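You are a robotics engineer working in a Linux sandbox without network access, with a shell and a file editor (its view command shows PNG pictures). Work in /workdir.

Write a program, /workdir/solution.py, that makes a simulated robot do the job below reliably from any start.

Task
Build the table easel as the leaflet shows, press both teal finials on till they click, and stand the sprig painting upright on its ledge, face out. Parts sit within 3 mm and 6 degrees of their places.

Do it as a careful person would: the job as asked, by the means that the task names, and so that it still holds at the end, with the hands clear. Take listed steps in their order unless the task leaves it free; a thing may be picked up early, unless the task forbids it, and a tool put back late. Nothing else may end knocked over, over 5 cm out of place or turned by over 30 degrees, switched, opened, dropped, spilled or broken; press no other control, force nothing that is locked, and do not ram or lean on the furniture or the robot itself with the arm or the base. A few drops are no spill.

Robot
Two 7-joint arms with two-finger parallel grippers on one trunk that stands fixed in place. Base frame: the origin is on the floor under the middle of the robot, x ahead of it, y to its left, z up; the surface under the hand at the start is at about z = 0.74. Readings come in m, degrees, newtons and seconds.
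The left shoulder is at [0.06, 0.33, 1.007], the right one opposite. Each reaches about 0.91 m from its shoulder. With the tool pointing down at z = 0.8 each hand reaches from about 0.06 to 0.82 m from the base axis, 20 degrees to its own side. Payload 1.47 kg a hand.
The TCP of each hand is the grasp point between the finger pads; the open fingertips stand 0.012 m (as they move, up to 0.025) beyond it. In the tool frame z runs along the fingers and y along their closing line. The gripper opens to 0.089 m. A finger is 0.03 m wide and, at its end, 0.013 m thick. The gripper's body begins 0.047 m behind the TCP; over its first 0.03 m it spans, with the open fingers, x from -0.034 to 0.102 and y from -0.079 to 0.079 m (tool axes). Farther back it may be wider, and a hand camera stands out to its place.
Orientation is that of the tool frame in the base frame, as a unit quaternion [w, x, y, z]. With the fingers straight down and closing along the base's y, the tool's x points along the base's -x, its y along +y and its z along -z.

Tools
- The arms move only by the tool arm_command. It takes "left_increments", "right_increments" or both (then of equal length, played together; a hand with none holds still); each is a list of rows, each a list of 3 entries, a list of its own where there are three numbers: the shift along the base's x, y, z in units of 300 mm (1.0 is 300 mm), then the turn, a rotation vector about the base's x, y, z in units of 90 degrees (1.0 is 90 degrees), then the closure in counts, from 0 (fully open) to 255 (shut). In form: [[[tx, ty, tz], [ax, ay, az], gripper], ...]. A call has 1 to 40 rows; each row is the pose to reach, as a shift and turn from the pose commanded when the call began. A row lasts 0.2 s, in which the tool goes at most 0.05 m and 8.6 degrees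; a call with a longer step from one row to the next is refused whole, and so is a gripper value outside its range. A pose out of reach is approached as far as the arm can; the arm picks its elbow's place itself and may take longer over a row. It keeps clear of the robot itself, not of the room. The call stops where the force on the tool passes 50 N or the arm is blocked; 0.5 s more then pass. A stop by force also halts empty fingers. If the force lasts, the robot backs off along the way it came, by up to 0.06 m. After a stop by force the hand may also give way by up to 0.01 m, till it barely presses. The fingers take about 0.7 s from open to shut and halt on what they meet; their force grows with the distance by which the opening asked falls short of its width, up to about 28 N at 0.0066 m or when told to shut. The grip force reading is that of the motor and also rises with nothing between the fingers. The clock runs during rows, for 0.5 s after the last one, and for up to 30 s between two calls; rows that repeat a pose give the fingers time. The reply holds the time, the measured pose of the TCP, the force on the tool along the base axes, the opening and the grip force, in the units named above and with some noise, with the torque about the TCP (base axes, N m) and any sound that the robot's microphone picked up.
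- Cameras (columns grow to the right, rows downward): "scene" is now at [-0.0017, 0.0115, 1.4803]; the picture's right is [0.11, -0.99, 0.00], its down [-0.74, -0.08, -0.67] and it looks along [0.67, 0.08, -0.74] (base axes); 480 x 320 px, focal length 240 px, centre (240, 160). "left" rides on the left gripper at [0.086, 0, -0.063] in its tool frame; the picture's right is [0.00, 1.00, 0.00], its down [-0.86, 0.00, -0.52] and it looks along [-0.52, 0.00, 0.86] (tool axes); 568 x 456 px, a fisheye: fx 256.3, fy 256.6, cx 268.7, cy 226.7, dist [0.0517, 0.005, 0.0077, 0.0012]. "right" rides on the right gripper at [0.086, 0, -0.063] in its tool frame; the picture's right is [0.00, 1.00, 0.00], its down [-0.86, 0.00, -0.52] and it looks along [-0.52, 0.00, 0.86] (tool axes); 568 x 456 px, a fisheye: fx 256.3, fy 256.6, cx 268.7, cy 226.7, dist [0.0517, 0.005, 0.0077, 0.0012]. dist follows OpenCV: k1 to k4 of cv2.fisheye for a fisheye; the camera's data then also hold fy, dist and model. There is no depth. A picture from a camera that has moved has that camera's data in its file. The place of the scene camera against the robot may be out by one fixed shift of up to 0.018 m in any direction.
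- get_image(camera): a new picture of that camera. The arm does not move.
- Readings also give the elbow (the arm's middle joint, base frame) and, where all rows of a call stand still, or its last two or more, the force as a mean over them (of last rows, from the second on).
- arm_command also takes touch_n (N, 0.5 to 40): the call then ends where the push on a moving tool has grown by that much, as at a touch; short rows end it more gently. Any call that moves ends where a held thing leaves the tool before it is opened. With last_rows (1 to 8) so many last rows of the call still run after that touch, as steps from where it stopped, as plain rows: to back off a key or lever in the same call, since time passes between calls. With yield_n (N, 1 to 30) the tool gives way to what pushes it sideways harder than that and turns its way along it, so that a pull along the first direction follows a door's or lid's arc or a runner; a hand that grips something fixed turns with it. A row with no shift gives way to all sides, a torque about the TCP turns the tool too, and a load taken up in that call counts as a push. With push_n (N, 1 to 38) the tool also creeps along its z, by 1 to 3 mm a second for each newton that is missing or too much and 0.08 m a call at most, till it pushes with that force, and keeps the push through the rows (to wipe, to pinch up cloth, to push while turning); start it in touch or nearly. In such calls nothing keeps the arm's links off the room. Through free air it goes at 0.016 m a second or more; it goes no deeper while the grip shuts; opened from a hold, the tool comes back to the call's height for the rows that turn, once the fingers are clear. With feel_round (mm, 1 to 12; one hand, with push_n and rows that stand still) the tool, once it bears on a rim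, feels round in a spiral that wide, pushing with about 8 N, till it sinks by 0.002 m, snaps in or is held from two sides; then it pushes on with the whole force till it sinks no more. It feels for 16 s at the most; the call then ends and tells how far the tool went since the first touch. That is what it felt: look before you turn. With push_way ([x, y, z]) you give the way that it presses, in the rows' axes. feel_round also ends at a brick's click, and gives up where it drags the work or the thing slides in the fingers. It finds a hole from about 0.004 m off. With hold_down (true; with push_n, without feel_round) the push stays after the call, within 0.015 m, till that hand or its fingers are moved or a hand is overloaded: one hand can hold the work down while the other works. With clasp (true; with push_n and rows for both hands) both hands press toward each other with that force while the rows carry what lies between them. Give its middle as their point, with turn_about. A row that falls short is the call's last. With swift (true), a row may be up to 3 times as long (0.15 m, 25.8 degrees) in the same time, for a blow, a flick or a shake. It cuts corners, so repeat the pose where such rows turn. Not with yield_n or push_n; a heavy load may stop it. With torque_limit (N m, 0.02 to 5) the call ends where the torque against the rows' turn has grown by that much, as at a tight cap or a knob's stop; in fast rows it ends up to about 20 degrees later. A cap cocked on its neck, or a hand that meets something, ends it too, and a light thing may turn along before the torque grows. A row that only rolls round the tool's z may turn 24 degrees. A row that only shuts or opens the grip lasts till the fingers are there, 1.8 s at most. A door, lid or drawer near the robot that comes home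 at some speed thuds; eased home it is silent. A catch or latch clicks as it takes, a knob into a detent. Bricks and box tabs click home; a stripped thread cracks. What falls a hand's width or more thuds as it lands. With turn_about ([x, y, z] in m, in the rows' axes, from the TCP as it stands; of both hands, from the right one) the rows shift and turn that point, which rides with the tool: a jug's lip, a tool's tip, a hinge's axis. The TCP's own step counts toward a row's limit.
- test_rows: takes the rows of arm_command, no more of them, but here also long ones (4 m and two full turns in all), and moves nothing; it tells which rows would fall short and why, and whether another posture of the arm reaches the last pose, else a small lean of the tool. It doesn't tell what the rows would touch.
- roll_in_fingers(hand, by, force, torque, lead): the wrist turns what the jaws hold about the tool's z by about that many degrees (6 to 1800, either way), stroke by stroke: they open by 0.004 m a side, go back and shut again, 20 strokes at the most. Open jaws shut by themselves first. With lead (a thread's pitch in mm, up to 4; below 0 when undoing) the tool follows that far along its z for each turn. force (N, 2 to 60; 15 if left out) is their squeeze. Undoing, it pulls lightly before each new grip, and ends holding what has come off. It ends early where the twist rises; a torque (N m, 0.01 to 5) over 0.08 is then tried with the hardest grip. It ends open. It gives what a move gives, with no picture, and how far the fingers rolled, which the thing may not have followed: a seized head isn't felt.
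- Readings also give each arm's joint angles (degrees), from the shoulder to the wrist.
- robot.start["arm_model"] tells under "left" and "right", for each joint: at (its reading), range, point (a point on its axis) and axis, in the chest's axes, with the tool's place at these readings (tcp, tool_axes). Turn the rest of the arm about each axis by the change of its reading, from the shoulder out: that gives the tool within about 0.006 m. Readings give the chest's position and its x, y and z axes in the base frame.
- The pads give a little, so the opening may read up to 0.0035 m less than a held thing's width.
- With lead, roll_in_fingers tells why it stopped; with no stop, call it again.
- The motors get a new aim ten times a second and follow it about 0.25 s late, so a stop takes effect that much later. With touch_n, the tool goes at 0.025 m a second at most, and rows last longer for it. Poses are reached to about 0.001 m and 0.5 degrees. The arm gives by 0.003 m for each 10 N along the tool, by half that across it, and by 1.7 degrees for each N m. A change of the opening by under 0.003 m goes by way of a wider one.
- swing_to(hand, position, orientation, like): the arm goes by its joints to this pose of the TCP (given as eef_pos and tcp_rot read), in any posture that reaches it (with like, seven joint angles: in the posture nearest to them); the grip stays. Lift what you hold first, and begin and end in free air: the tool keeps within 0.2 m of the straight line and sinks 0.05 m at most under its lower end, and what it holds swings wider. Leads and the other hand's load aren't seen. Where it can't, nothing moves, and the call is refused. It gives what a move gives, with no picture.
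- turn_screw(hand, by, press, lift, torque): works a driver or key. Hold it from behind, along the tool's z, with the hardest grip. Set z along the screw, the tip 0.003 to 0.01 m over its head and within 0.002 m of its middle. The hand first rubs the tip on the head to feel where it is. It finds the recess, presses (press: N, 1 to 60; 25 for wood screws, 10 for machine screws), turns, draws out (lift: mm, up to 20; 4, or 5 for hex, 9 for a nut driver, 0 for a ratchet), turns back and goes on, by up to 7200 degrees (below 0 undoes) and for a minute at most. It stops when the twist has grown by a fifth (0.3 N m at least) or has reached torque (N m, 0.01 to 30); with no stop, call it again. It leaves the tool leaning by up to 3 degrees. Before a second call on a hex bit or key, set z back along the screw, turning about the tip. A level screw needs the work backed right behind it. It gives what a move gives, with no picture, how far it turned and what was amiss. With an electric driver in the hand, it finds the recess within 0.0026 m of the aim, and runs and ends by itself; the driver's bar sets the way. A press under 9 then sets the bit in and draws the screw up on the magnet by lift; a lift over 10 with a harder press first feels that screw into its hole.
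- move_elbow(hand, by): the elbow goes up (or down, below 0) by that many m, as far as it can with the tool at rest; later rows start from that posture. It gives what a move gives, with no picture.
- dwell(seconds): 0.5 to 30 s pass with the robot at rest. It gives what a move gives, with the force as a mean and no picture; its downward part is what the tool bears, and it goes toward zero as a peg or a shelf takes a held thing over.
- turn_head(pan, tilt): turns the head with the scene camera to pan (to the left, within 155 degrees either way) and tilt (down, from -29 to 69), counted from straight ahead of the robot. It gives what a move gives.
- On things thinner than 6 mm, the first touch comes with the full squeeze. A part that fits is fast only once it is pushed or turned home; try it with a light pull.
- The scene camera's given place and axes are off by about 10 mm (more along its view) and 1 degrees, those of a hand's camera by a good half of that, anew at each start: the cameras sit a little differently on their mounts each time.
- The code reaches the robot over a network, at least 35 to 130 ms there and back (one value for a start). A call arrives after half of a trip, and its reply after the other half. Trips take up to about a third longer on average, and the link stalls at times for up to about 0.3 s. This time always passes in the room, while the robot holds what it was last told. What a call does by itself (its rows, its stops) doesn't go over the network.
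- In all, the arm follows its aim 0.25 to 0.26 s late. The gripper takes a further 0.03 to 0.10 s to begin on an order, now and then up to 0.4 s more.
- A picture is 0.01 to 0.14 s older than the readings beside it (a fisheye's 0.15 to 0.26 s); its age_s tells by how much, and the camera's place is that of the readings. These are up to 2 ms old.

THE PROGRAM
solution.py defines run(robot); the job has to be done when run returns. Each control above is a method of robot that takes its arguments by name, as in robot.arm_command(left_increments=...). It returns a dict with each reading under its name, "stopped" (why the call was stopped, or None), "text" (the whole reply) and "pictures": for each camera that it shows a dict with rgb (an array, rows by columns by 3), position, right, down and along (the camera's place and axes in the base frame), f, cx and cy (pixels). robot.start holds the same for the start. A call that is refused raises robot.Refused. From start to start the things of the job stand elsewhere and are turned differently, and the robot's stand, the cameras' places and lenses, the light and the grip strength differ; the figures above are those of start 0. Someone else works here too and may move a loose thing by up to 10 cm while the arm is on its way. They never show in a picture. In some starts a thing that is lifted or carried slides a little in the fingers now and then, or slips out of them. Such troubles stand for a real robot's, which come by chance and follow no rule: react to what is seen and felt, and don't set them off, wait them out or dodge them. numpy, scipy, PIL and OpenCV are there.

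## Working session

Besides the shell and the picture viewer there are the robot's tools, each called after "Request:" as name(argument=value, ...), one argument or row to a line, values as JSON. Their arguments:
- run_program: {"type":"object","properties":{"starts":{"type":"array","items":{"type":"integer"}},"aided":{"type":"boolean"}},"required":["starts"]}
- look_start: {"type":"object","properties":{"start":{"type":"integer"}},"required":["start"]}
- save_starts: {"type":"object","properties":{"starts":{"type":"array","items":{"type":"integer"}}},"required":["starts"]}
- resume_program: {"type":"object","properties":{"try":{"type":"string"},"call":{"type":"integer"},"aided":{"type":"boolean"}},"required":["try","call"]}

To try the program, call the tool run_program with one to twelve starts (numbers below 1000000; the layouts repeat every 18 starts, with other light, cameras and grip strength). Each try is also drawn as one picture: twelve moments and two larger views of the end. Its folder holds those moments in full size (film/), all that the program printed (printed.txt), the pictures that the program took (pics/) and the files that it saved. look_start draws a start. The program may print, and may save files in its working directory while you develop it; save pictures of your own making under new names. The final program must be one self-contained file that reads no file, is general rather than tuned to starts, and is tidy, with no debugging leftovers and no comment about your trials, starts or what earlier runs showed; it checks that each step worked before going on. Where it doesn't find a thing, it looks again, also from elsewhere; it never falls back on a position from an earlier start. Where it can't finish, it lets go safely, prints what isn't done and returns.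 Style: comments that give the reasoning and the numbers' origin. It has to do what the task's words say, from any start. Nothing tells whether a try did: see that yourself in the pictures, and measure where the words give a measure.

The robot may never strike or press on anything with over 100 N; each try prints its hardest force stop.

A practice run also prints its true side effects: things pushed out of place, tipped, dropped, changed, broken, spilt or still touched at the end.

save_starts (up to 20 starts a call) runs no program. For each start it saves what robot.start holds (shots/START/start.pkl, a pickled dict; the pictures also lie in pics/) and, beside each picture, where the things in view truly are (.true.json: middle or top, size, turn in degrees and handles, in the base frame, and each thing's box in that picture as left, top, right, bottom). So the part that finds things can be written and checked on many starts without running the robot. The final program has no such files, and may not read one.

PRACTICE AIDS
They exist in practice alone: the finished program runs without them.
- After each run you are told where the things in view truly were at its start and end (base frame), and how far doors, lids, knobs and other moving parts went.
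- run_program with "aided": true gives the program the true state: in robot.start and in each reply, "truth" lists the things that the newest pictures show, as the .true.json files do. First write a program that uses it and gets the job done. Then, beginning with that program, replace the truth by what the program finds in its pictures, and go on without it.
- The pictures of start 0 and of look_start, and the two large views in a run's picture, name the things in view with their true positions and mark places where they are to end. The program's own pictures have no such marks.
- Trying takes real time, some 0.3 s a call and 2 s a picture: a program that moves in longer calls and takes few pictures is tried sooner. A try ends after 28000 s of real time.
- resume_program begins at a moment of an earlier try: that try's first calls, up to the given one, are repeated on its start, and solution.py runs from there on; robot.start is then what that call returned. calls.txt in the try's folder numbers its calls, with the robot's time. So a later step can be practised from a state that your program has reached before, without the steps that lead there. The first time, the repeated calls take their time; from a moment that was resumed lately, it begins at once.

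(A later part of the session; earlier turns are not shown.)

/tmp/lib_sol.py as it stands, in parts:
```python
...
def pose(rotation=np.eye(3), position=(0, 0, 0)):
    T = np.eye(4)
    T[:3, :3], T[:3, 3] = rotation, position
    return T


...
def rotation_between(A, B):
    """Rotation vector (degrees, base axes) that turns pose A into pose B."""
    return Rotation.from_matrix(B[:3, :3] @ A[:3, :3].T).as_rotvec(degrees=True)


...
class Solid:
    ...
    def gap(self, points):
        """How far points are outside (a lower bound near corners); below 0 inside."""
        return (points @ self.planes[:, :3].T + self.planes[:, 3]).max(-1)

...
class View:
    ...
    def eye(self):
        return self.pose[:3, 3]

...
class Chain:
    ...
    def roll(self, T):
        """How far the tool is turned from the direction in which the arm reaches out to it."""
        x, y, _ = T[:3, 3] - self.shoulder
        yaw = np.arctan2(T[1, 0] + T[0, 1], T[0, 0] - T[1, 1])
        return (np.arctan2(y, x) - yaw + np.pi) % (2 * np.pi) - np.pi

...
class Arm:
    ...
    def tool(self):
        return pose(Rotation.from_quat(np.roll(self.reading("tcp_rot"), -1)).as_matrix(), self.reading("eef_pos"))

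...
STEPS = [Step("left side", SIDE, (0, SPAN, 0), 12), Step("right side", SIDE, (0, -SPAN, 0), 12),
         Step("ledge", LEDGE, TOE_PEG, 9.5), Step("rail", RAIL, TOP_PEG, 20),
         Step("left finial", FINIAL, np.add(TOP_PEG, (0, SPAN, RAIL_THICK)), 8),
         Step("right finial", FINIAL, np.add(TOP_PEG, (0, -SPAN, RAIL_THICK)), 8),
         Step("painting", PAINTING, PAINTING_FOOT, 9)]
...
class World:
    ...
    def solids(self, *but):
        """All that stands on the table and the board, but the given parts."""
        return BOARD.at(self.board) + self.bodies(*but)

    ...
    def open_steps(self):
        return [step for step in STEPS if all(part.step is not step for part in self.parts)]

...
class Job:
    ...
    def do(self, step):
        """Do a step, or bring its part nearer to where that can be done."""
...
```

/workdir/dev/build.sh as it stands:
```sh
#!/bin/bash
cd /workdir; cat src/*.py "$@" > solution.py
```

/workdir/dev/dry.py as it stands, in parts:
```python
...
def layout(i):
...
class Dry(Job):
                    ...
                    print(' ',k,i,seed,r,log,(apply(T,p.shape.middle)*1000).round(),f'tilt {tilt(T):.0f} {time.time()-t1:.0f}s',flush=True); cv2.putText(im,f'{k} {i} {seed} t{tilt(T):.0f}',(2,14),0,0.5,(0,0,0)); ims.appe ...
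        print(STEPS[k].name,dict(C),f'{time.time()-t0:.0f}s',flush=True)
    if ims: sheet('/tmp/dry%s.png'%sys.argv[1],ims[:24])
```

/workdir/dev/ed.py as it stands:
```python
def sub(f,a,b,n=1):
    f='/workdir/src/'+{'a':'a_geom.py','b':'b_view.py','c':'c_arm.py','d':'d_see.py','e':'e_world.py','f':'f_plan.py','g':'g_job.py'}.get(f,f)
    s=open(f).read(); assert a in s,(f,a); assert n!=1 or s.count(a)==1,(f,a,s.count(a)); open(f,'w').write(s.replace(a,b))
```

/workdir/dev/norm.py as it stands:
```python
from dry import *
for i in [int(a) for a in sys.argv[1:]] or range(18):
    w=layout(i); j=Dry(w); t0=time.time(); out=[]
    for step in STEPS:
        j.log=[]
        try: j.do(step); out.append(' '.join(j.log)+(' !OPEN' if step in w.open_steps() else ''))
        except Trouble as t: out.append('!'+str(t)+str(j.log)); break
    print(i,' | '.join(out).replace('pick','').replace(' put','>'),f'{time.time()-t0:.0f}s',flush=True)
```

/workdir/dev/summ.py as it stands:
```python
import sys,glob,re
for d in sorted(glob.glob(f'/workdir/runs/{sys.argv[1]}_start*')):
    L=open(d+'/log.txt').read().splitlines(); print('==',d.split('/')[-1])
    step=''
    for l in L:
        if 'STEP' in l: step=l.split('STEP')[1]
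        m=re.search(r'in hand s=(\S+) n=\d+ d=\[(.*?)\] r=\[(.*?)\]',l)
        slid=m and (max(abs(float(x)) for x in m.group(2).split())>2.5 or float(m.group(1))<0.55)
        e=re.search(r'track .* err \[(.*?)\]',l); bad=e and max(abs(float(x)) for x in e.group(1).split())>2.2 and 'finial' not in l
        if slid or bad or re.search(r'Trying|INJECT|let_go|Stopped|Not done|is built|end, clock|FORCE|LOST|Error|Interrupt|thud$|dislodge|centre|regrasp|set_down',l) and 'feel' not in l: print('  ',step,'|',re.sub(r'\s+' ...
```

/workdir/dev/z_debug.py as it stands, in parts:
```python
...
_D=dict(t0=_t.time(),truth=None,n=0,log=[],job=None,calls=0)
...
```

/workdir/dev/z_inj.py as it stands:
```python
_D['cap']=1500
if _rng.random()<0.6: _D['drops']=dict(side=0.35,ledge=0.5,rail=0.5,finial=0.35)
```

```bash
cd /workdir/dev; cat > /tmp/e2.py <<'EOF'
import sys; sys.path.insert(0,'/workdir/dev')
from ed import sub
sub('a','return pose(Rotation.from_rotvec(np.asarray(axis) * degrees, degrees=True).as_matrix())','return pose(cv2.Rodrigues(np.radians(np.multiply(axis, degrees, dtype=float)))[0])')
sub('a','return Rotation.from_matrix(B[:3, :3] @ A[:3, :3].T).as_rotvec(degrees=True)','return np.degrees(cv2.Rodrigues(B[:3, :3] @ A[:3, :3].T)[0][:, 0])')
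sub('a','''    T = np.eye(4)
    T[:3, :3], T[:3, 3] = rotation, position
''','''    T = np.zeros((4, 4))
    T[:3, :3], T[:3, 3], T[3, 3] = rotation, position, 1
''')
sub('a','return (points @ self.planes[:, :3].T + self.planes[:, 3]).max(-1)','return (self.planes[:, :3] @ points.T + self.planes[:, 3:]).max(0)')
sub('a','''    low, high, least = points.min(0) - enough, points.max(0) + enough, enough
    for solid in solids:
        if (solid.low < high).all() and (solid.high > low).all():
            near = points[((points > solid.low - enough) & (points < solid.high + enough)).all(1)]
            if len(near):
                least = min(least, solid.gap(near).min())
    return least
''','''    columns, least = np.ascontiguousarray(points.T), enough
    limits = np.reshape([(solid.low, solid.high) for solid in solids], (-1, 2, 3)) + [[-enough], [enough]]
    for i in np.flatnonzero(((limits[:, 0] < columns.max(1)) & (limits[:, 1] > columns.min(1))).all(1)):
        near = ((columns > limits[i, 0, :, None]) & (columns < limits[i, 1, :, None])).all(0)
        if near.any():
            least = min(least, solids[i].gap(points[near]).min())
    return least
''')
sub('c','''        self.skews = [np.cross(np.eye(3), axis) for axis in self.axes]
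''','')
sub('c','''        for i, (angle, skew) in enumerate(zip(q - self.zero, self.skews)):
            points[i], axes[i] = R @ self.points[i] + t, R @ self.axes[i]
            R = R @ (np.eye(3) + np.sin(angle) * skew + (1 - np.cos(angle)) * skew @ skew)
''','''        for i, rotation in enumerate((q - self.zero)[:, None] * self.axes):
            points[i], axes[i] = R @ self.points[i] + t, R @ self.axes[i]
            R = R @ cv2.Rodrigues(rotation)[0]
''')
sub('c',"error = np.r_[T[:3, 3] - tool[:3, 3], np.radians(rotation_between(tool, T))] * weight","error = np.append(T[:3, 3] - tool[:3, 3], np.radians(rotation_between(tool, T))) * weight")
EOF
python3 /tmp/e2.py; grep -n "\.gap(" ../src/*.py; timeout 300 python3 -m cProfile -s tottime norm.py 1 | head -30; python3 - <<'EOF'
import cv2,numpy as np
from scipy.spatial.transform import Rotation as R
rng=np.random.default_rng(0); w=0
for a in [1e-7,1e-5,1e-3,.5,3,np.pi-1e-3,np.pi-1e-5,np.pi-1e-7,np.pi]:
    e=0
    for _ in range(300):
        v=rng.normal(size=3); v*=a/np.linalg.norm(v); M=R.from_rotvec(v).as_matrix(); u=cv2.Rodrigues(M)[0][:,0]
        e=max(e,np.abs(cv2.Rodrigues(u)[0]-M).max())
    print(a,e)
EOF
```

```text
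../src/a_geom.py:331:            least = min(least, solids[i].gap(points[near]).min())
../src/e_world.py:220:                    room = np.min([solid.gap(shadow) for solid in solids], axis=0)
../src/e_world.py:242:        sunk = np.min([solid.gap(apply(fit.pose, part.shape.skin)) for solid in others + self.slabs()], axis=0)
1 0>0 | 0>0 | 0>0 | 0>0 | 0>0 | 12>12 | 0>6 36s
         5233885 function calls (5215637 primitive calls) in 38.298 seconds

   Ordered by: internal time

   ncalls  tottime  percall  cumtime  percall filename:lineno(function)
    25570    4.965    0.000    8.653    0.000 lib_sol.py:478(forward)
   221831    4.117    0.000    4.117    0.000 {Rodrigues}
    21155    3.021    0.000    7.621    0.000 lib_sol.py:324(clearance)
    23533    2.926    0.000    2.943    0.000 lib_sol.py:53(apply)
     7446    2.482    0.000   16.536    0.002 lib_sol.py:487(solve)
   190847    1.565    0.000    1.565    0.000 {method 'reduce' of 'numpy.ufunc' objects}
    21775    1.396    0.000    1.624    0.000 fromnumeric.py:41(_wrapit)
    12556    0.772    0.000    2.536    0.000 numeric.py:1556(cross)
    12234    0.770    0.000    1.356    0.000 _linalg.py:557(inv)
    12068    0.688    0.000    1.300    0.000 function_base.py:26(linspace)
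    76849    0.678    0.000    0.940    0.000 numeric.py:1420(normalize_axis_tuple)
      182    0.544    0.003    0.544    0.003 {method 'argsort' of 'numpy.ndarray' objects}
    49010    0.508    0.000    0.673    0.000 _twodim_base_impl.py:176(eye)
    76374    0.501    0.000    0.611    0.000 lib_sol.py:35(pose)
    38412    0.475    0.000    1.642    0.000 numeric.py:1482(moveaxis)
    21950    0.404    0.000    1.288    0.000 lib_sol.py:61(rotation_between)
    19536    0.363    0.000    0.548    0.000 _function_base_impl.py:5661(append)
    24767    0.357    0.000    0.626    0.000 _linalg.py:2623(norm)
      182    0.346    0.002    1.856    0.010 lib_sol.py:128(skin)
     1486    0.334    0.000    1.057    0.001 lib_sol.py:87(between)
    12423    0.321    0.000    0.447    0.000 lib_sol.py:115(gap)
    21527    0.297    0.000    0.297    0.000 {built-in method numpy.ascontiguousarray}
    18695    0.287    0.000    0.493    0.000 shape_base.py:220(vstack)
     6034    0.273    0.000    3.657    0.001 lib_sol.py:534(wrist)
1e-07 9.996355124505283e-08
1e-05 9.9968811729733e-06
0.001 2.295620291081768e-13
0.5 5.551115123125783e-16
3 2.4424906541753444e-15
3.1405926535897932 2.8649305150452165e-13
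3.141582653589793 1.9756583933366184e-05
3.1415925535897933 2.006875879216087e-07
3.141592653589793 1.891986178836902e-08
```

```bash
cd /workdir/dev; cat > /tmp/n2.py <<'EOF'
import sys; sys.path.insert(0,'/workdir/dev')
from dry import *
_r=S.route
def r(w,arm,goal,load=None):
    t=time.time(); P=_r(w,arm,goal,load); dt=time.time()-t
    if dt>1.0: print(f'   route {arm.name} load={load is not None} {dt:.1f}s from',(arm.aim[:3,3]*1000).round(),f'roll {np.degrees(arm.chain.roll(arm.aim)):.0f}', [ (p[:3,3]*1000).round().tolist() for p in P],f'roll {np.degrees(arm.chain.roll(goal)):.0f}')
    return P
S.route=r
for i in [int(a) for a in sys.argv[1:]] or range(18):
    w=layout(i); j=Dry(w); t0=time.time(); out=[]; print('base',w.base.pose[:3,3])
    for step in STEPS:
        j.log=[]; t=time.time()
        try: j.do(step); out.append(' '.join(j.log)+f' {time.time()-t:.0f}s'+(' !OPEN' if step in w.open_steps() else ''))
        except Trouble as t: out.append('!'+str(t)+str(j.log)); break
    print(i,' | '.join(out).replace('pick','').replace(' put','>'),f'{time.time()-t0:.0f}s',flush=True)
EOF
timeout 550 python3 /tmp/n2.py 0 1 2 11 13 14 15 16 17
```

```text
base [0.58 0.1  0.76]
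   route left load=True 2.9s from [713. 400. 803.] roll -59 [[713.0, 400.0, 803.0], [482.0, 390.0, 824.0], [450.0, 100.0, 845.0], [450.0, 100.0, 845.0], [550.0, 100.0, 845.0]] roll 65
   route right load=True 1.8s from [712. -36. 806.] roll -45 [[712.0, -36.0, 826.0], [524.0, -109.0, 906.0], [536.0, 98.0, 986.0], [536.0, 98.0, 986.0], [606.0, 98.0, 986.0]] roll -52
   route left load=False 1.4s from [606. 142. 999.] roll 71 [[606.0, 142.0, 999.0], [562.0, 359.0, 929.0], [718.0, 296.0, 859.0], [718.0, 296.0, 819.0], [758.0, 296.0, 819.0]] roll -33
   route left load=True 3.2s from [758. 296. 806.] roll -33 [[758.0, 296.0, 886.0], [547.0, 317.0, 936.0], [536.0, 58.0, 987.0], [536.0, 58.0, 987.0], [606.0, 58.0, 987.0]] roll 64
0 0>0 1s | 0>0 0s | 0>0 4s | 12>12 3s | 0>0 3s | 0>0 6s | 0>6 1s 18s
base [0.53 0.1  0.76]
   route left load=True 3.0s from [680. 302. 803.] roll -37 [[680.0, 302.0, 823.0], [440.0, 341.0, 834.0], [400.0, 100.0, 845.0], [400.0, 100.0, 845.0], [500.0, 100.0, 845.0]] roll 62
   route left load=False 1.6s from [500. 100. 857.] roll 62 [[500.0, 100.0, 988.0], [600.0, 134.0, 988.0], [700.0, 168.0, 988.0], [700.0, 168.0, 808.0], [700.0, 168.0, 808.0]] roll 80
   route left load=True 8.6s from [700. 168. 804.] roll 80 [[700.0, 168.0, 984.0], [628.0, 134.0, 984.0], [556.0, 100.0, 984.0], [556.0, 100.0, 984.0], [556.0, 100.0, 984.0]] roll 65
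   route left load=False 2.8s from [556. 100. 976.] roll 65 [[556.0, 100.0, 979.0], [514.0, 164.0, 979.0], [471.0, 228.0, 979.0], [471.0, 228.0, 819.0], [471.0, 228.0, 819.0]] roll 68
   route left load=False 1.6s from [556. 142. 999.] roll 69 [[556.0, 142.0, 999.0], [627.0, -68.0, 959.0], [698.0, 1.0, 919.0], [715.0, -8.0, 819.0], [715.0, -8.0, 819.0]] roll 133
   route left load=True 3.1s from [724.  -5. 809.] roll 133 [[724.0, -5.0, 829.0], [590.0, -114.0, 909.0], [456.0, 57.0, 989.0], [456.0, 57.0, 989.0], [556.0, 57.0, 989.0]] roll 61
1 0>0 0s | 0>0 0s | 0>0 3s | 0>0 10s | 0>0 6s | 12>12 11s | 0>6 1s 32s
base [0.48 0.15 0.76]
   route left load=False 2.3s from [506. 108. 984.] roll -26 [[506.0, 108.0, 984.0], [337.0, 426.0, 930.0], [568.0, 464.0, 877.0], [568.0, 464.0, 817.0], [568.0, 464.0, 817.0]] roll -31
   route left load=True 1.7s from [568. 464. 803.] roll -31 [[568.0, 464.0, 803.0], [374.0, 447.0, 824.0], [380.0, 150.0, 845.0], [380.0, 150.0, 845.0], [450.0, 150.0, 845.0]] roll 65
   route left load=False 1.4s from [450. 150. 857.] roll 65 [[450.0, 150.0, 988.0], [523.0, 71.0, 988.0], [596.0, -8.0, 988.0], [596.0, -8.0, 808.0], [596.0, -8.0, 808.0]] roll -23
   route left load=True 3.3s from [596.  -8. 804.] roll -23 [[596.0, -8.0, 984.0], [551.0, 83.0, 984.0], [506.0, 174.0, 984.0], [506.0, 174.0, 984.0], [506.0, 174.0, 984.0]] roll 71
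   route left load=True 1.0s from [553. 277. 806.] roll -17 [[553.0, 277.0, 926.0], [530.0, 375.0, 956.0], [506.0, 192.0, 987.0], [506.0, 192.0, 987.0], [506.0, 192.0, 987.0]] roll 73
2 0>0 0s | 0>0 0s | 0>0 4s | 0>0 5s | 0>0 2s | 0>0 5s | 0>6 1s 17s
base [0.43 0.1  0.76]
   route left load=True 1.4s from [570. 445. 803.] roll 36 [[570.0, 445.0, 803.0], [350.0, 413.0, 824.0], [330.0, 100.0, 845.0], [330.0, 100.0, 845.0], [400.0, 100.0, 845.0]] roll 56
   route left load=True 6.0s from [586. 154. 804.] roll 84 [[586.0, 154.0, 944.0], [621.0, 127.0, 964.0], [456.0, 100.0, 984.0], [456.0, 100.0, 984.0], [456.0, 100.0, 984.0]] roll 60
   route left load=False 1.9s from [456. 100. 976.] roll 60 [[456.0, 100.0, 979.0], [433.0, 219.0, 979.0], [410.0, 338.0, 979.0], [410.0, 338.0, 819.0], [410.0, 338.0, 819.0]] roll -88
   route right load=False 1.0s from [ 330. -520. 1100.] roll -5 [[330.0, -520.0, 1100.0], [419.0, -303.0, 980.0], [508.0, -87.0, 859.0], [508.0, -87.0, 819.0], [548.0, -87.0, 819.0]] roll -61
11 0>0 0s | 0>0 0s | 0>0 2s | 0>0 7s | 0>0 3s | 12>12 7s | 0>6 1s 20s
base [0.48 0.1  0.76]
   route left load=True 1.1s from [587. 325. 803.] roll 64 [[587.0, 325.0, 823.0], [383.0, 353.0, 834.0], [380.0, 100.0, 845.0], [380.0, 100.0, 845.0], [450.0, 100.0, 845.0]] roll 59
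   route left load=True 1.8s from [578.  89. 809.] roll -15 [[578.0, 89.0, 949.0], [642.0, 115.0, 969.0], [506.0, 141.0, 989.0], [506.0, 141.0, 989.0], [506.0, 141.0, 989.0]] roll 67
13 0>0 0s | 0>0 0s | 0>0 1s | 0>0 2s | 12>12 8s | 0>0 1s | 0>6 1s 14s
base [0.58 0.   0.76]
   route left load=True 1.3s from [726. 285. 803.] roll 5 [[726.0, 285.0, 803.0], [503.0, 282.0, 824.0], [480.0, 0.0, 845.0], [480.0, 0.0, 845.0], [550.0, 0.0, 845.0]] roll 56
   route left load=False 1.3s from [550.   0. 857.] roll 56 [[550.0, 0.0, 988.0], [630.0, 74.0, 988.0], [709.0, 148.0, 988.0], [748.0, 137.0, 808.0], [748.0, 137.0, 808.0]] roll 87
   route left load=True 4.6s from [748. 137. 804.] roll 87 [[729.0, 142.0, 884.0], [547.0, 211.0, 934.0], [566.0, 0.0, 984.0], [566.0, 0.0, 984.0], [606.0, 0.0, 984.0]] roll 59
   route left load=False 2.4s from [606.   0. 976.] roll 59 [[606.0, 0.0, 979.0], [609.0, 115.0, 979.0], [612.0, 230.0, 979.0], [612.0, 230.0, 819.0], [612.0, 230.0, 819.0]] roll 87
   route left load=True 1.5s from [612. 230. 806.] roll 87 [[612.0, 230.0, 826.0], [489.0, 276.0, 906.0], [566.0, 42.0, 987.0], [566.0, 42.0, 987.0], [606.0, 42.0, 987.0]] roll 62
14 0>0 0s | 0>0 0s | 0>0 2s | 0>0 6s | 0>0 9s | 0>0 1s | 0>6 1s 20s
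base [0.48 0.15 0.76]
   route left load=True 1.7s from [643. 441. 803.] roll -107 [[643.0, 441.0, 803.0], [396.0, 436.0, 824.0], [350.0, 150.0, 845.0], [350.0, 150.0, 845.0], [450.0, 150.0, 845.0]] roll 65
   route right load=True 4.5s from [598.  42. 804.] roll -54 [[598.0, 42.0, 984.0], [552.0, 96.0, 984.0], [506.0, 150.0, 984.0], [506.0, 150.0, 984.0], [506.0, 150.0, 984.0]] roll -43
   route left load=True 2.3s from [602. 320. 806.] roll -7 [[602.0, 320.0, 806.0], [419.0, 396.0, 896.0], [436.0, 192.0, 987.0], [436.0, 192.0, 987.0], [506.0, 192.0, 987.0]] roll 73
15 0>0 0s | 0>0 0s | 0>0 2s | 0>0 5s | 0>0 3s | 0>0 1s | 0>6 1s 12s
base [0.53 0.   0.76]
   route left load=True 2.9s from [678.  32. 804.] roll 80 [[660.0, 41.0, 984.0], [608.0, 20.0, 984.0], [556.0, 0.0, 984.0], [556.0, 0.0, 984.0], [556.0, 0.0, 984.0]] roll 56
   route left load=False 1.7s from [556.   0. 976.] roll 56 [[556.0, 0.0, 979.0], [516.0, -58.0, 979.0], [476.0, -116.0, 979.0], [476.0, -116.0, 819.0], [476.0, -116.0, 819.0]] roll 30
16 0>0 0s | 0>0 0s | 0>0 1s | 0>0 3s | 0>0 3s | 0>0 1s | 0>6 1s 10s
base [0.53 0.15 0.76]
   route left load=False 1.7s from [556. 108. 984.] roll -24 [[556.0, 108.0, 984.0], [690.0, 136.0, 930.0], [623.0, 445.0, 877.0], [623.0, 445.0, 817.0], [623.0, 445.0, 817.0]] roll -105
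   route left load=True 1.7s from [623. 445. 803.] roll -105 [[623.0, 445.0, 823.0], [412.0, 298.0, 834.0], [400.0, 150.0, 845.0], [400.0, 150.0, 845.0], [500.0, 150.0, 845.0]] roll 68
   route left load=True 3.1s from [708. 196. 806.] roll 64 [[708.0, 196.0, 926.0], [732.0, 198.0, 956.0], [556.0, 200.0, 986.0], [556.0, 200.0, 986.0], [556.0, 200.0, 986.0]] roll 75
   route left load=False 1.0s from [556. 207. 979.] roll 76 [[556.0, 207.0, 979.0], [487.0, 344.0, 946.0], [418.0, 201.0, 913.0], [418.0, 201.0, 813.0], [418.0, 201.0, 813.0]] roll 6
17 0>0 0s | 0>0 0s | 0>0 4s | 12>12 5s | 0>0 2s | 0>0 2s | 0>6 0s 13s
```

```bash
cd /workdir; cat > dev/z_nat.py <<'EOF'
_D['cap']=2700
EOF
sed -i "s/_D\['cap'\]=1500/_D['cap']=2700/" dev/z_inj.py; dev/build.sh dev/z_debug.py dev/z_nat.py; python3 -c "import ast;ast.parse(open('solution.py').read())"
```

```text
(no output)
```

Request:
run_program(
  starts=[30,31,32,33,34,35,36,37],
  aided=true,
)

```text
start 30: the program ran to its end; ended at 1101 s after 400 calls; force stops 0; side effects: none; picture: runs/031_start30/film.png
truly, at the start (base frame, m): easel side middle [0.481, 0.24, 0.841], turned -90.0 degrees; easel side middle [0.482, -0.14, 0.841], turned -90.0 degrees; easel ledge middle [0.671, 0.363, 0.756], turned 90.0 degrees; easel top rail middle [0.618, -0.012, 0.752], turned 75.0 degrees; sprig painting middle [0.617, -0.23, 0.801], turned -90.0 degrees; teal finial middle [0.54, 0.363, 0.757], turned 145.0 degrees; teal finial middle [0.37, -0.277, 0.751], turned -127.0 degrees; easel base middle [0.482, 0.05, 0.755], turned -90.0 degrees; blue project board middle [0.542, 0.05, 0.754], turned -90.0 degrees
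truly, at the end (base frame, m): easel side middle [0.482, 0.092, 0.843], turned -91.0 degrees; easel side middle [0.482, 0.008, 0.843], turned -90.0 degrees; easel ledge middle [0.449, 0.051, 0.796], turned -90.0 degrees; easel top rail middle [0.507, 0.05, 0.92], turned 90.0 degrees; sprig painting middle [0.468, 0.051, 0.848], turned -90.0 degrees; teal finial middle [0.506, 0.092, 0.938], turned 42.0 degrees; teal finial middle [0.506, 0.008, 0.938], turned -108.0 degrees; red t-shirt middle [0.512, -0.7, 0.742]
opped: stopped in row 9 (left hand): the held thing left the tool; the commanded pose is now the measured one.
Trying again: the side had to be pushed clear.
Trying again: the side had to be pushed clear.
pped: stopped in row 15 (left hand): the held thing left the tool; the commanded pose is now the measured one.
opped: stopped in row 8 (left hand): the held thing left the tool; the commanded pose is now the measured one.
Trying again: the rail is gone.
The easel is built and the painting stands on it.
end, clock

start 31: the program ran to its end; ended at 520 s after 219 calls; force stops 0; side effects: none; picture: runs/031_start31/film.png
truly, at the start (base frame, m): easel side middle [0.482, 0.29, 0.841], turned -90.0 degrees; easel side middle [0.482, -0.09, 0.841], turned -90.0 degrees; easel ledge middle [0.587, 0.325, 0.756], turned -65.0 degrees; easel top rail middle [0.535, -0.186, 0.752], turned 110.0 degrees; sprig painting middle [0.617, -0.18, 0.801], turned -90.0 degrees; teal finial middle [0.466, 0.405, 0.757], turned 45.0 degrees; teal finial middle [0.578, 0.089, 0.757], turned -10.0 degrees; easel base middle [0.482, 0.1, 0.755], turned -90.0 degrees; blue project board middle [0.542, 0.1, 0.754], turned -90.0 degrees
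truly, at the end (base frame, m): easel side middle [0.486, 0.142, 0.843], turned -91.0 degrees; easel side middle [0.484, 0.058, 0.843], turned -91.0 degrees; easel ledge middle [0.453, 0.101, 0.796], turned -92.0 degrees; easel top rail middle [0.51, 0.099, 0.92], turned 89.0 degrees; sprig painting middle [0.471, 0.1, 0.848], turned -92.0 degrees; teal finial middle [0.509, 0.057, 0.938], turned -52.0 degrees; teal finial middle [0.511, 0.141, 0.938], turned -103.0 degrees; red t-shirt middle [0.512, -0.65, 0.742]
Trying again: the ledge is gone.
The easel is built and the painting stands on it.
end, clock

start 32: the program ran to its end; ended at 477 s after 198 calls; force stops 0; side effects: none; picture: runs/031_start32/film.png
truly, at the start (base frame, m): easel side middle [0.581, 0.19, 0.841], turned -90.0 degrees; easel side middle [0.582, -0.19, 0.841], turned -90.0 degrees; easel ledge middle [0.726, 0.285, 0.756], turned -9.0 degrees; easel top rail middle [0.748, 0.137, 0.752], turned 77.0 degrees; sprig painting middle [0.717, -0.28, 0.801], turned -90.0 degrees; teal finial middle [0.612, 0.23, 0.757], turned -22.0 degrees; teal finial middle [0.45, -0.3, 0.751], turned -33.0 degrees; red t-shirt middle [0.612, -0.75, 0.742]
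truly, at the end (base frame, m): easel side middle [0.582, 0.042, 0.843], turned -90.0 degrees; easel side middle [0.582, -0.042, 0.843], turned -90.0 degrees; easel ledge middle [0.55, 0.0, 0.796], turned -90.0 degrees; easel top rail middle [0.606, 0.001, 0.92], turned -89.0 degrees; sprig painting middle [0.568, 0.0, 0.848], turned -90.0 degrees; teal finial middle [0.606, 0.042, 0.938], turned -22.0 degrees; teal finial middle [0.607, -0.041, 0.938], turned 52.0 degrees
Trying again: the rail is gone.
The easel is built and the painting stands on it.
end, clock

start 33: the program ran to its end; ended at 437 s after 193 calls; force stops 0; side effects: none; picture: runs/031_start33/film.png
truly, at the start (base frame, m): easel side middle [0.482, 0.34, 0.841], turned -90.0 degrees; easel side middle [0.482, -0.04, 0.841], turned -90.0 degrees; easel ledge middle [0.643, 0.441, 0.756], turned 118.0 degrees; easel top rail middle [0.598, 0.042, 0.752], turned 89.0 degrees; sprig painting middle [0.617, -0.13, 0.801], turned -90.0 degrees; teal finial middle [0.602, 0.32, 0.757], turned 96.0 degrees; teal finial middle [0.417, 0.026, 0.757], turned 68.0 degrees; easel base middle [0.482, 0.15, 0.755], turned -90.0 degrees; blue project board middle [0.542, 0.15, 0.754], turned -90.0 degrees; table easel leaflet middle [0.812, 0.15, 0.873], turned -90.0 degrees
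truly, at the end (base frame, m): easel side middle [0.481, 0.192, 0.843], turned -91.0 degrees; easel side middle [0.482, 0.108, 0.843], turned -90.0 degrees; easel ledge middle [0.449, 0.151, 0.796], turned -90.0 degrees; easel top rail middle [0.506, 0.15, 0.92], turned 90.0 degrees; sprig painting middle [0.468, 0.149, 0.848], turned -90.0 degrees; teal finial middle [0.506, 0.192, 0.938], turned 13.0 degrees; teal finial middle [0.506, 0.108, 0.938], turned 69.0 degrees; red t-shirt middle [0.512, -0.6, 0.742]
The easel is built and the painting stands on it.
end, clock

start 34: the program ran to its end; ended at 616 s after 229 calls; force stops 0; side effects: none; picture: runs/031_start34/film.png
truly, at the start (base frame, m): easel side middle [0.531, 0.19, 0.841], turned -90.0 degrees; easel side middle [0.532, -0.19, 0.841], turned -90.0 degrees; easel ledge middle [0.591, 0.35, 0.756], turned -45.0 degrees; easel top rail middle [0.678, 0.032, 0.752], turned 74.0 degrees; sprig painting middle [0.667, -0.28, 0.801], turned -90.0 degrees; teal finial middle [0.473, 0.347, 0.757], turned 107.0 degrees; teal finial middle [0.476, -0.116, 0.757], turned -62.0 degrees; red t-shirt middle [0.562, -0.75, 0.742]; easel base middle [0.532, 0.0, 0.755], turned -90.0 degrees; blue project board middle [0.592, 0.0, 0.754], turned -90.0 degrees
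truly, at the end (base frame, m): easel side middle [0.531, 0.042, 0.843], turned -90.0 degrees; easel side middle [0.531, -0.042, 0.843], turned -90.0 degrees; easel ledge middle [0.5, 0.001, 0.797], turned -90.0 degrees; easel top rail middle [0.555, 0.001, 0.92], turned 90.0 degrees; sprig painting middle [0.468, -0.118, 0.767], turned -101.0 degrees; teal finial middle [0.556, -0.041, 0.938], turned 26.0 degrees; teal finial middle [0.556, 0.042, 0.938], turned -84.0 degrees
ped: stopped in row 17 (right hand): the held thing left the tool; the commanded pose is now the measured one.
Trying again: the painting had to be pushed clear.
Trying again: the painting cannot be taken where it lies.
Trying again: the painting cannot be taken where it lies.
Trying again: the painting cannot be taken where it lies.
Stopped: the painting cannot be taken where it lies.
Not done: painting.
end, clock

start 35: the program ran to its end; ended at 795 s after 292 calls; force stops 0; side effects: none; picture: runs/031_start35/film.png
truly, at the start (base frame, m): easel side middle [0.531, 0.34, 0.841], turned -90.0 degrees; easel side middle [0.532, -0.04, 0.841], turned -90.0 degrees; easel ledge middle [0.623, 0.445, 0.756], turned 117.0 degrees; easel top rail middle [0.72, 0.148, 0.752], turned 104.0 degrees; sprig painting middle [0.667, -0.13, 0.801], turned -90.0 degrees; teal finial middle [0.418, 0.201, 0.751], turned 124.0 degrees; teal finial middle [0.589, -0.107, 0.757], turned 2.0 degrees; easel base middle [0.532, 0.15, 0.755], turned -90.0 degrees; blue project board middle [0.592, 0.15, 0.754], turned -90.0 degrees
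truly, at the end (base frame, m): easel side middle [0.671, 0.267, 0.787], turned -90.0 degrees; easel side middle [0.531, 0.192, 0.843], turned -90.0 degrees; easel ledge middle [0.623, 0.445, 0.756], turned 117.0 degrees; easel top rail middle [0.72, 0.148, 0.752], turned 104.0 degrees; sprig painting middle [0.667, -0.13, 0.801], turned -90.0 degrees; teal finial middle [0.418, 0.201, 0.751], turned 124.0 degrees; teal finial middle [0.589, -0.107, 0.757], turned 2.0 degrees; red t-shirt middle [0.562, -0.6, 0.742]
pped: stopped in row 10 (left hand): the held thing left the tool; the commanded pose is now the measured one.
Trying again: the side cannot be found.
Stopped: the side cannot be found.
Not done: right side, ledge, rail, left finial, right finial, painting.
end, clock

start 36: the program ran to its end; ended at 522 s after 219 calls; force stops 0; side effects: none; picture: runs/031_start36/film.png
truly, at the start (base frame, m): easel side middle [0.581, 0.29, 0.841], turned -90.0 degrees; easel side middle [0.582, -0.09, 0.841], turned -90.0 degrees; easel ledge middle [0.713, 0.4, 0.756], turned 65.0 degrees; easel top rail middle [0.713, -0.035, 0.752], turned 70.0 degrees; sprig painting middle [0.717, -0.18, 0.801], turned -90.0 degrees; teal finial middle [0.758, 0.296, 0.757], turned -90.0 degrees; teal finial middle [0.489, 0.062, 0.757], turned -91.0 degrees; easel base middle [0.582, 0.1, 0.755], turned -90.0 degrees; blue project board middle [0.642, 0.1, 0.754], turned -90.0 degrees; red t-shirt middle [0.612, -0.65, 0.742]
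truly, at the end (base frame, m): easel side middle [0.582, 0.143, 0.843], turned -90.0 degrees; easel side middle [0.581, 0.058, 0.843], turned -90.0 degrees; easel ledge middle [0.55, 0.1, 0.796], turned -91.0 degrees; easel top rail middle [0.607, 0.1, 0.92], turned 90.0 degrees; sprig painting middle [0.567, 0.101, 0.848], turned -90.0 degrees; teal finial middle [0.606, 0.058, 0.938], turned 136.0 degrees; teal finial middle [0.607, 0.143, 0.938], turned -11.0 degrees
Trying again: the ledge is gone.
The easel is built and the painting stands on it.
end, clock

start 37: the program ran to its end; ended at 440 s after 192 calls; force stops 0; side effects: none; picture: runs/031_start37/film.png
truly, at the start (base frame, m): easel side middle [0.531, 0.29, 0.841], turned -90.0 degrees; easel side middle [0.532, -0.09, 0.841], turned -90.0 degrees; easel ledge middle [0.68, 0.302, 0.756], turned 34.0 degrees; easel top rail middle [0.7, 0.168, 0.752], turned -94.0 degrees; sprig painting middle [0.667, -0.18, 0.801], turned -90.0 degrees; teal finial middle [0.471, 0.228, 0.757], turned 158.0 degrees; teal finial middle [0.724, -0.005, 0.757], turned -130.0 degrees; red t-shirt middle [0.562, -0.65, 0.742]; easel base middle [0.532, 0.1, 0.755], turned -90.0 degrees; blue project board middle [0.592, 0.1, 0.754], turned -90.0 degrees
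truly, at the end (base frame, m): easel side middle [0.532, 0.142, 0.843], turned -90.0 degrees; easel side middle [0.532, 0.058, 0.843], turned -90.0 degrees; easel ledge middle [0.5, 0.1, 0.796], turned -90.0 degrees; easel top rail middle [0.557, 0.1, 0.92], turned -90.0 degrees; sprig painting middle [0.518, 0.101, 0.848], turned -90.0 degrees; teal finial middle [0.557, 0.142, 0.938], turned 161.0 degrees; teal finial middle [0.557, 0.058, 0.938], turned -77.0 degrees; red t-shirt middle [0.562, -0.65, 0.742]
The easel is built and the painting stands on it.
end, clock
```

```bash
cd /workdir; python3 dev/summ.py 031; grep -h -B3 -A3 STOPPED runs/031*/log.txt | cut -c1-200
```

```text
== 031_start30
    left side | Trying again: the left arm stopped: stopped in row 9 (left hand): the held thing left the tool; the commanded pose is now the measured one.
    left side | [586s c100 p40] regrasp
    left side | [587s c100 p40] dislodge
    left side | Trying again: the side had to be pushed clear.
    left side | [772s c129 p48] regrasp
    left side | [772s c129 p48] dislodge
    left side | Trying again: the side had to be pushed clear.
    left side | [933s c158 p56] regrasp
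    left side | [970s c168 p58] set_down
    left side | Trying again: the left arm stopped: stopped in row 15 (left hand): the held thing left the tool; the commanded pose is now the measured one.
    left side | [1130s c208 p70] regrasp
    left side | Trying again: the left arm stopped: stopped in row 8 (left hand): the held thing left the tool; the commanded pose is now the measured one.
    rail | Trying again: the rail is gone.
    painting | The easel is built and the painting stands on it.
    painting | [1868s c400 p124] end, clock 1101.3
== 031_start31
    left side | [301s c50 p17] track side in hand s=0.73 n=122 d=[ 0.2 -0. 23.9] r=[-0. -3.9 0.1] err [ 0.5 -0.3 5.3] yaw -0.3
    left side | [315s c52 p18] track side in hand s=0.81 n=124 d=[0. 0.2 5.1] r=[-0. 3. -0.1] err [ 0.7 -0.2 0.8] yaw -0.2
    right side | [419s c74 p23] track side in hand s=0.80 n=127 d=[-3.6 0.1 9.2] r=[ 0.1 3.5 -0. ] err [-0.2 -0.2 -0.2] yaw -0.1
    ledge | Trying again: the ledge is gone.
    painting | The easel is built and the painting stands on it.
    painting | [1147s c219 p61] end, clock 520.2
== 031_start32
    rail | Trying again: the rail is gone.
    painting | The easel is built and the painting stands on it.
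    painting | [1045s c198 p59] end, clock 476.6
== 031_start33
    painting | The easel is built and the painting stands on it.
    painting | [939s c193 p53] end, clock 437.4
== 031_start34
    right side | [373s c67 p22] track side in hand s=0.84 n=185 d=[0.5 0.4 5.4] r=[-0.2 2. -0.3] err [ 0. -0.4 -0.5] yaw 0.3
    painting | Trying again: the right arm stopped: stopped in row 17 (right hand): the held thing left the tool; the commanded pose is now the measured one.
    painting | [985s c186 p54] regrasp
    painting | [985s c186 p54] dislodge
    painting | Trying again: the painting had to be pushed clear.
    painting | [1114s c209 p62] regrasp
    painting | [1114s c209 p62] dislodge
    painting | Trying again: the painting cannot be taken where it lies.
    painting | [1156s c215 p65] regrasp
    painting | [1156s c215 p65] dislodge
    painting | Trying again: the painting cannot be taken where it lies.
    painting | [1194s c221 p68] regrasp
    painting | [1194s c221 p68] dislodge
    painting | Trying again: the painting cannot be taken where it lies.
    painting | [1238s c227 p71] regrasp
    painting | [1238s c227 p71] dislodge
    painting | Stopped: the painting cannot be taken where it lies.
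    painting | Not done: painting.
    painting | [1258s c229 p71] end, clock 616.1
== 031_start35
    left side | Trying again: the left arm stopped: stopped in row 10 (left hand): the held thing left the tool; the commanded pose is now the measured one.
    left side |  side LOST
    left side |  side LOST
    left side |  side LOST
    left side |  side LOST
    left side |  side LOST
    right side |  side LOST
    right side |  side LOST
    right side | Trying again: the side cannot be found.
    right side |  side LOST
    right side |  side LOST
    right side | Stopped: the side cannot be found.
    right side | Not done: right side, ledge, rail, left finial, right finial, painting.
    right side | [1460s c292 p120] end, clock 795.0
== 031_start36
    ledge | Trying again: the ledge is gone.
    painting | The easel is built and the painting stands on it.
    painting | [1128s c219 p62] end, clock 522.0
== 031_start37
    painting | [910s c183 p51] track painting s=0.77 n=170 d=[-0.2 1.4 2.4] r=[ 0.4 -0.9 0.6] err [-0.9 0. 3. ] yaw 0.5
    painting | The easel is built and the painting stands on it.
    painting | [963s c192 p54] end, clock 439.5
[248s c40 p15]     track side s=0.76 n=151 d=[0.2 0.  0. ] r=[ 0. -0.  0.] 
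[259s c43 p16]     track side s=0.77 n=166 d=[-0.3 -0.2  0.2] r=[ 0.  -0.1  0.1] 
[263s c44 p16]   gripped w=12.1 dq=[-22.   0.  22.  -0.  -1.   0.   1.]
[275s c46 p16]     STOPPED stopped in row 9 (left hand): the held thing left the tool; the commanded pose is now the measured one [504.6  93.8 946.2]
Trying again: the left arm stopped: stopped in row 9 (left hand): the held thing left the tool; the commanded pose is now the measured one.
[275s c46 p16]   recover
[275s c46 p16]   release
--
[1004s c180 p61]   confirm side True 0.81 tilt 90 head 0 err [ 0.2  0.5 -0.9] yaw -11.9
[1015s c183 p62]     track side s=0.79 n=150 d=[-0.  -0.1  0.4] r=[0.1 0.  0. ] 
[1018s c184 p62]   gripped w=59.6 dq=[-15.   2.  22.  -1. -16.   6.   8.]
[1029s c186 p62]     STOPPED stopped in row 15 (left hand): the held thing left the tool; the commanded pose is now the measured one [516.8 126.7 863.6]
Trying again: the left arm stopped: stopped in row 15 (left hand): the held thing left the tool; the commanded pose is now the measured one.
[1029s c186 p62]   recover
[1029s c186 p62]   release
--
[1144s c211 p71]     track side s=0.86 n=202 d=[-0.1 -0.2  0.6] r=[ 0.1 -0.   0.1] 
[1151s c214 p72]     track side s=0.87 n=183 d=[-0.4  0.1  0.3] r=[ 0. -0.  0.] 
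[1154s c215 p72]   gripped w=62.1 dq=[-13.   1.  14.  -0. -10.   1.   7.]
[1157s c216 p72]     STOPPED stopped in row 8 (left hand): the held thing left the tool; the commanded pose is now the measured one [508.4  26.9 816.1]
Trying again: the left arm stopped: stopped in row 8 (left hand): the held thing left the tool; the commanded pose is now the measured one.
[1157s c216 p72]   recover
[1157s c216 p72]   release
--
[807s c157 p45]     track painting s=0.81 n=157 d=[-0.  -0.1 -0.1] r=[-0.   0.1 -0.5] 
[819s c160 p46]     track painting s=0.80 n=127 d=[ 0.5 -0.2 -0.2] r=[-0.  -0.   0.2] 
[825s c163 p46]   gripped w=11.8 dq=[-12.   1.  16.  -0. -10.   1.   6.]
[841s c165 p46]     STOPPED stopped in row 17 (right hand): the held thing left the tool; the commanded pose is now the measured one [421.   -6.9 937.6]
Trying again: the right arm stopped: stopped in row 17 (right hand): the held thing left the tool; the commanded pose is now the measured one.
[841s c165 p46]   recover
[841s c165 p46]   release
--
[255s c43 p15]     track side s=0.74 n=151 d=[0.1 0.4 0.1] r=[ 0.  -0.   0.1] 
[268s c46 p16]     track side s=0.76 n=165 d=[-0.4 -0.3  0.4] r=[ 0.1 -0.1  0.1] 
[271s c47 p16]   gripped w=12.1 dq=[-13.   0.  13.  -0.  -3.   0.   2.]
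[280s c49 p16]     STOPPED stopped in row 10 (left hand): the held thing left the tool; the commanded pose is now the measured one [555.4 190.9 938.7]
Trying again: the left arm stopped: stopped in row 10 (left hand): the held thing left the tool; the commanded pose is now the measured one.
[280s c49 p16]   recover
[280s c49 p16]   release
```

View /workdir/runs/031_start35/film.png

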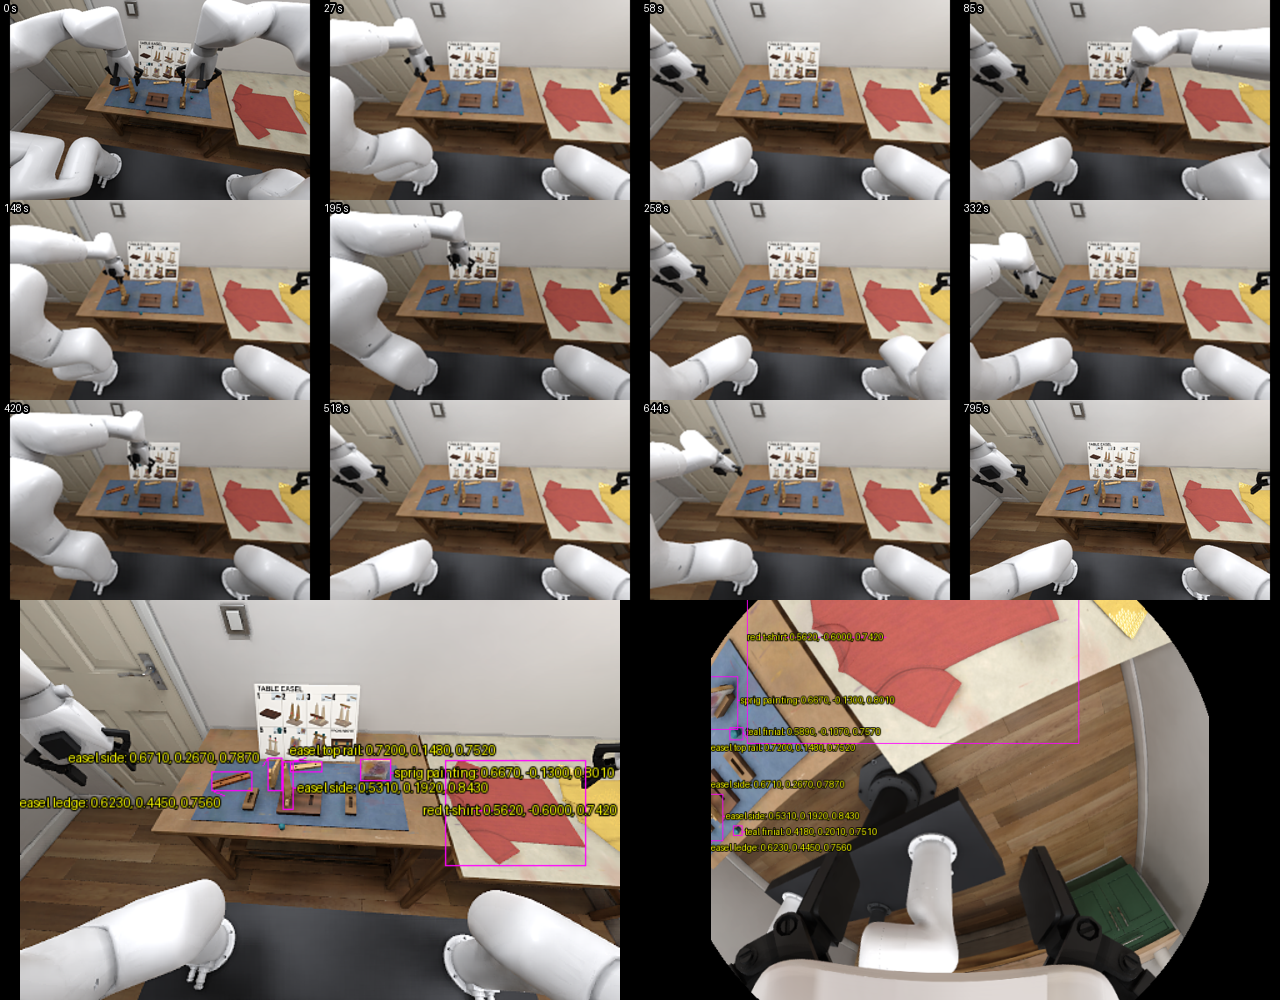

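View /workdir/runs/031_start34/film.png

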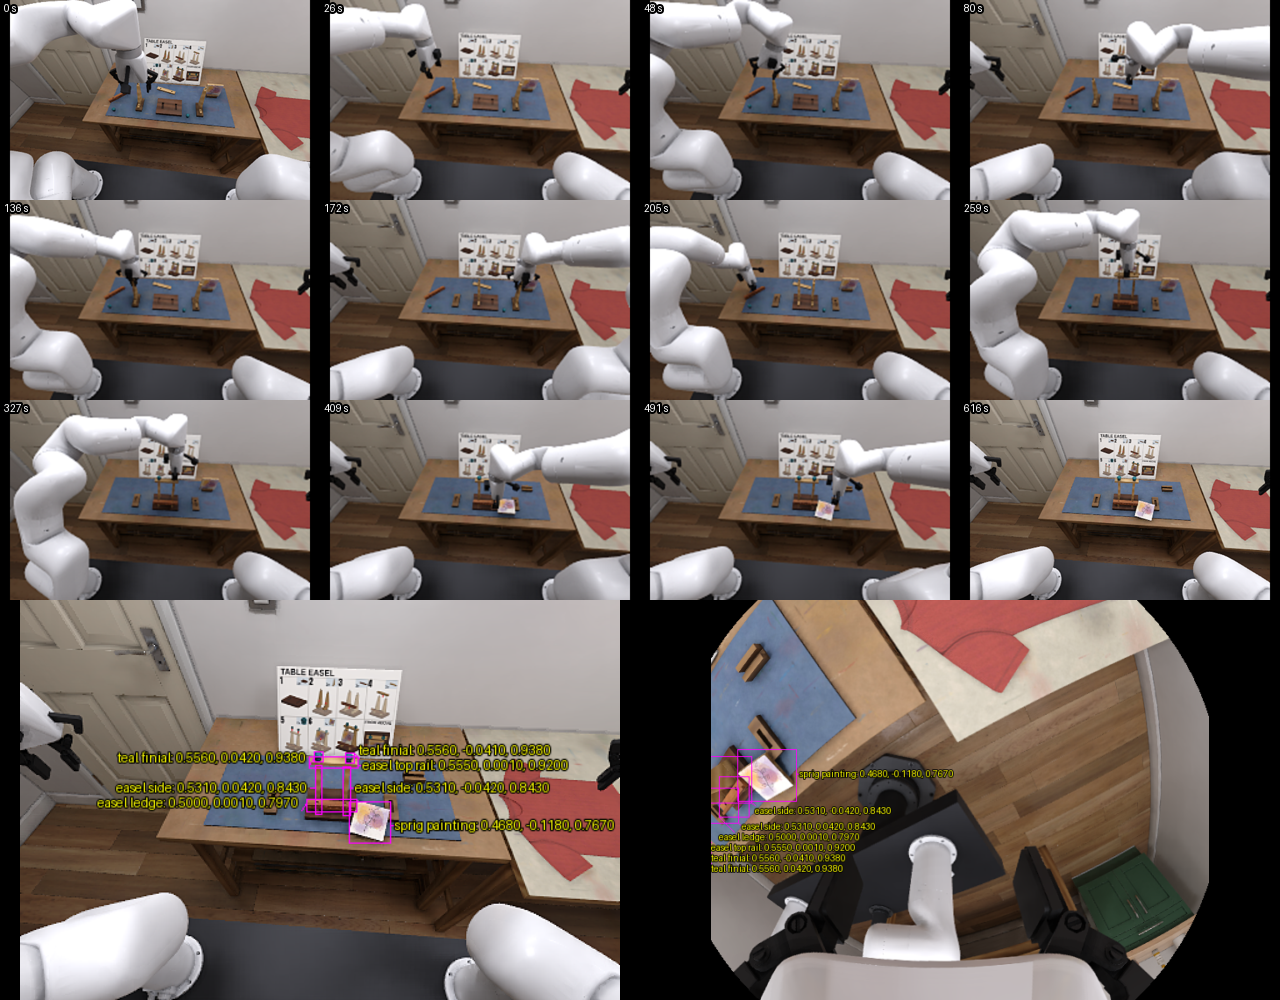

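```bash
cd /workdir; for f in runs/0{19,2,3}*/log.txt; do awk -v f=$(basename $(dirname $f)) '/STEP/{s=$0; sub(/.*STEP /,"",s)} /INJECT/{inj=1} /gripped/{inj=0} /STOPPED.*left the tool|slipped out/{ if(!inj) print f, s, substr($0,length($0)-24)}' $f; done; ls -d runs/0{19,2,3}* | wc -l; cat dev/z_h.py dev/z_t3.py dev/z_x.py
```

```text
024_start20 ledge d one [566.9 463.3 802.9]
024_start29 right finial d one [572.  -59.1 943.2]
031_start30 left side d one [504.6  93.8 946.2]
031_start30 left side d one [516.8 126.7 863.6]
031_start30 left side d one [508.4  26.9 816.1]
031_start34 painting d one [421.   -6.9 937.6]
031_start35 left side d one [555.4 190.9 938.7]
34

np.set_printoptions(precision=1,suppress=True,linewidth=200)
_SH={'easel side':SIDE,'easel ledge':LEDGE,'easel top rail':RAIL,'sprig painting':PAINTING,'teal finial':FINIAL,'easel base':BASE}
def _world(truth):
    b=[t for t in truth if t['name']=='easel base'][0]['centre']
    w=World(shift(b[0]+0.06,b[1],0.746)); free=list(w.parts)
    for t in sorted(truth,key=lambda t:-t['centre'][1]):
        if t['name'] in _SH:
            p=[p for p in free if p.shape is _SH[t['name']]][0]; free.remove(p)
            p.pose=level(t['centre'],t['yaw']+90)@shift(-p.shape.middle); p.sure=True
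    return w
def _pk(job,tag,name='painting'):
    r=job.robot.get_image(camera='scene'); a=job.busy
    o=[t for t in r['truth'] if name in t['name']]
    print(tag,[(np.array(t['centre'])*1000,t['yaw'],t.get('tilt')) for t in o],'tool',a.tool[:3,3]*1000,'aim',a.aim[:3,3]*1000,'F',a.reading('ft_force'),f'w {a.opening*1000:.1f}',flush=True)
    return o[0] if o else None
_D['cap']=600
def _survey(job):
    for a in job.arms: job.unfold(a); print(job.readings['text'][:300]); _p(a.name,(a.tool[:3,3]-a.rest[:3,3])*1000)
    _restore(job,'019',15)
    for p in job.world.parts: p.sure=True
Job.survey=_survey
del STEPS[3:6]
_tip=Job.tip_back
def tip(self):
    tr,gr,fe=Arm.travel,Arm.grip,Arm.feel
    def w(f,n):
        def g(*a,**k):
            r=f(*a,**k); _peek(n); return r
        return g
    _peek('touch'); Arm.travel,Arm.grip,Arm.feel=w(tr,'travel'),w(gr,'grip'),w(fe,'feel'); _tip(self); Arm.travel,Arm.grip,Arm.feel=tr,gr,fe
Job.tip_back=tip
Job.audit=lambda s:None
def run(robot):
    job=Job(robot); a=job.busy=job.arms[1]; a.closure=83
    t=_pk(job,'start'); c=np.array(t['centre'])
    def at(p,yaw): return level(p,yaw)@FINGERS_DOWN
    a.grip(0)
    a.travel(at((c[0]+0.075,c[1],0.93),0)); a.travel(at((c[0]+0.075,c[1],0.771+0.0245),0)); a.travel(shift(-0.075,0,0)@a.aim,step=0.004)
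    a.travel(shift(0,0,0.04)@a.aim); t=_pk(job,'pushed off'); c=np.array(t['centre'])
    a.travel(at((c[0],c[1],0.815),0)); a.grip(0.05); a.feel(shift(0,0,-0.05)@a.aim,3); _pk(job,'touch')
    a.travel(shift(0,0,0.7580+tip_reach(0.05)-0.0015-a.tool[2,3])@a.aim,step=0.002); _pk(job,'pressed')
    a.travel(shift(-0.015,0,0)@a.aim,step=0.004); _pk(job,'dragged')
    a.travel(shift(0,0,0.04)@a.aim); t=_pk(job,'off'); c=np.array(t['centre']); yaw=t['yaw']+90
    F=level((c[0],c[1],0.746),yaw); a.grip(0)
    for slope in (0.4,):
        T=F@shift(-0.051-0.015-0.006,0,0.002+tip_reach(0))@FINGERS_DOWN
        a.travel(shift(0,0,0.04)@T); a.creep(T); _pk(job,'beside')
        for k in range(3):
            d=np.array([0.008,0,0.008*slope*(k>0)]); a.travel(shift(F[:3,:3]@d)@a.aim,step=0.002); t=_pk(job,f'push {slope} {k}')
        a.travel(shift(0,0,0.04)@a.aim); t=_pk(job,'off'); c=np.array(t['centre']); F=level((c[0],c[1],0.746),t['yaw']+90)awk: fatal: cannot open file `runs/019*/log.txt' for reading: No such file or directory
```

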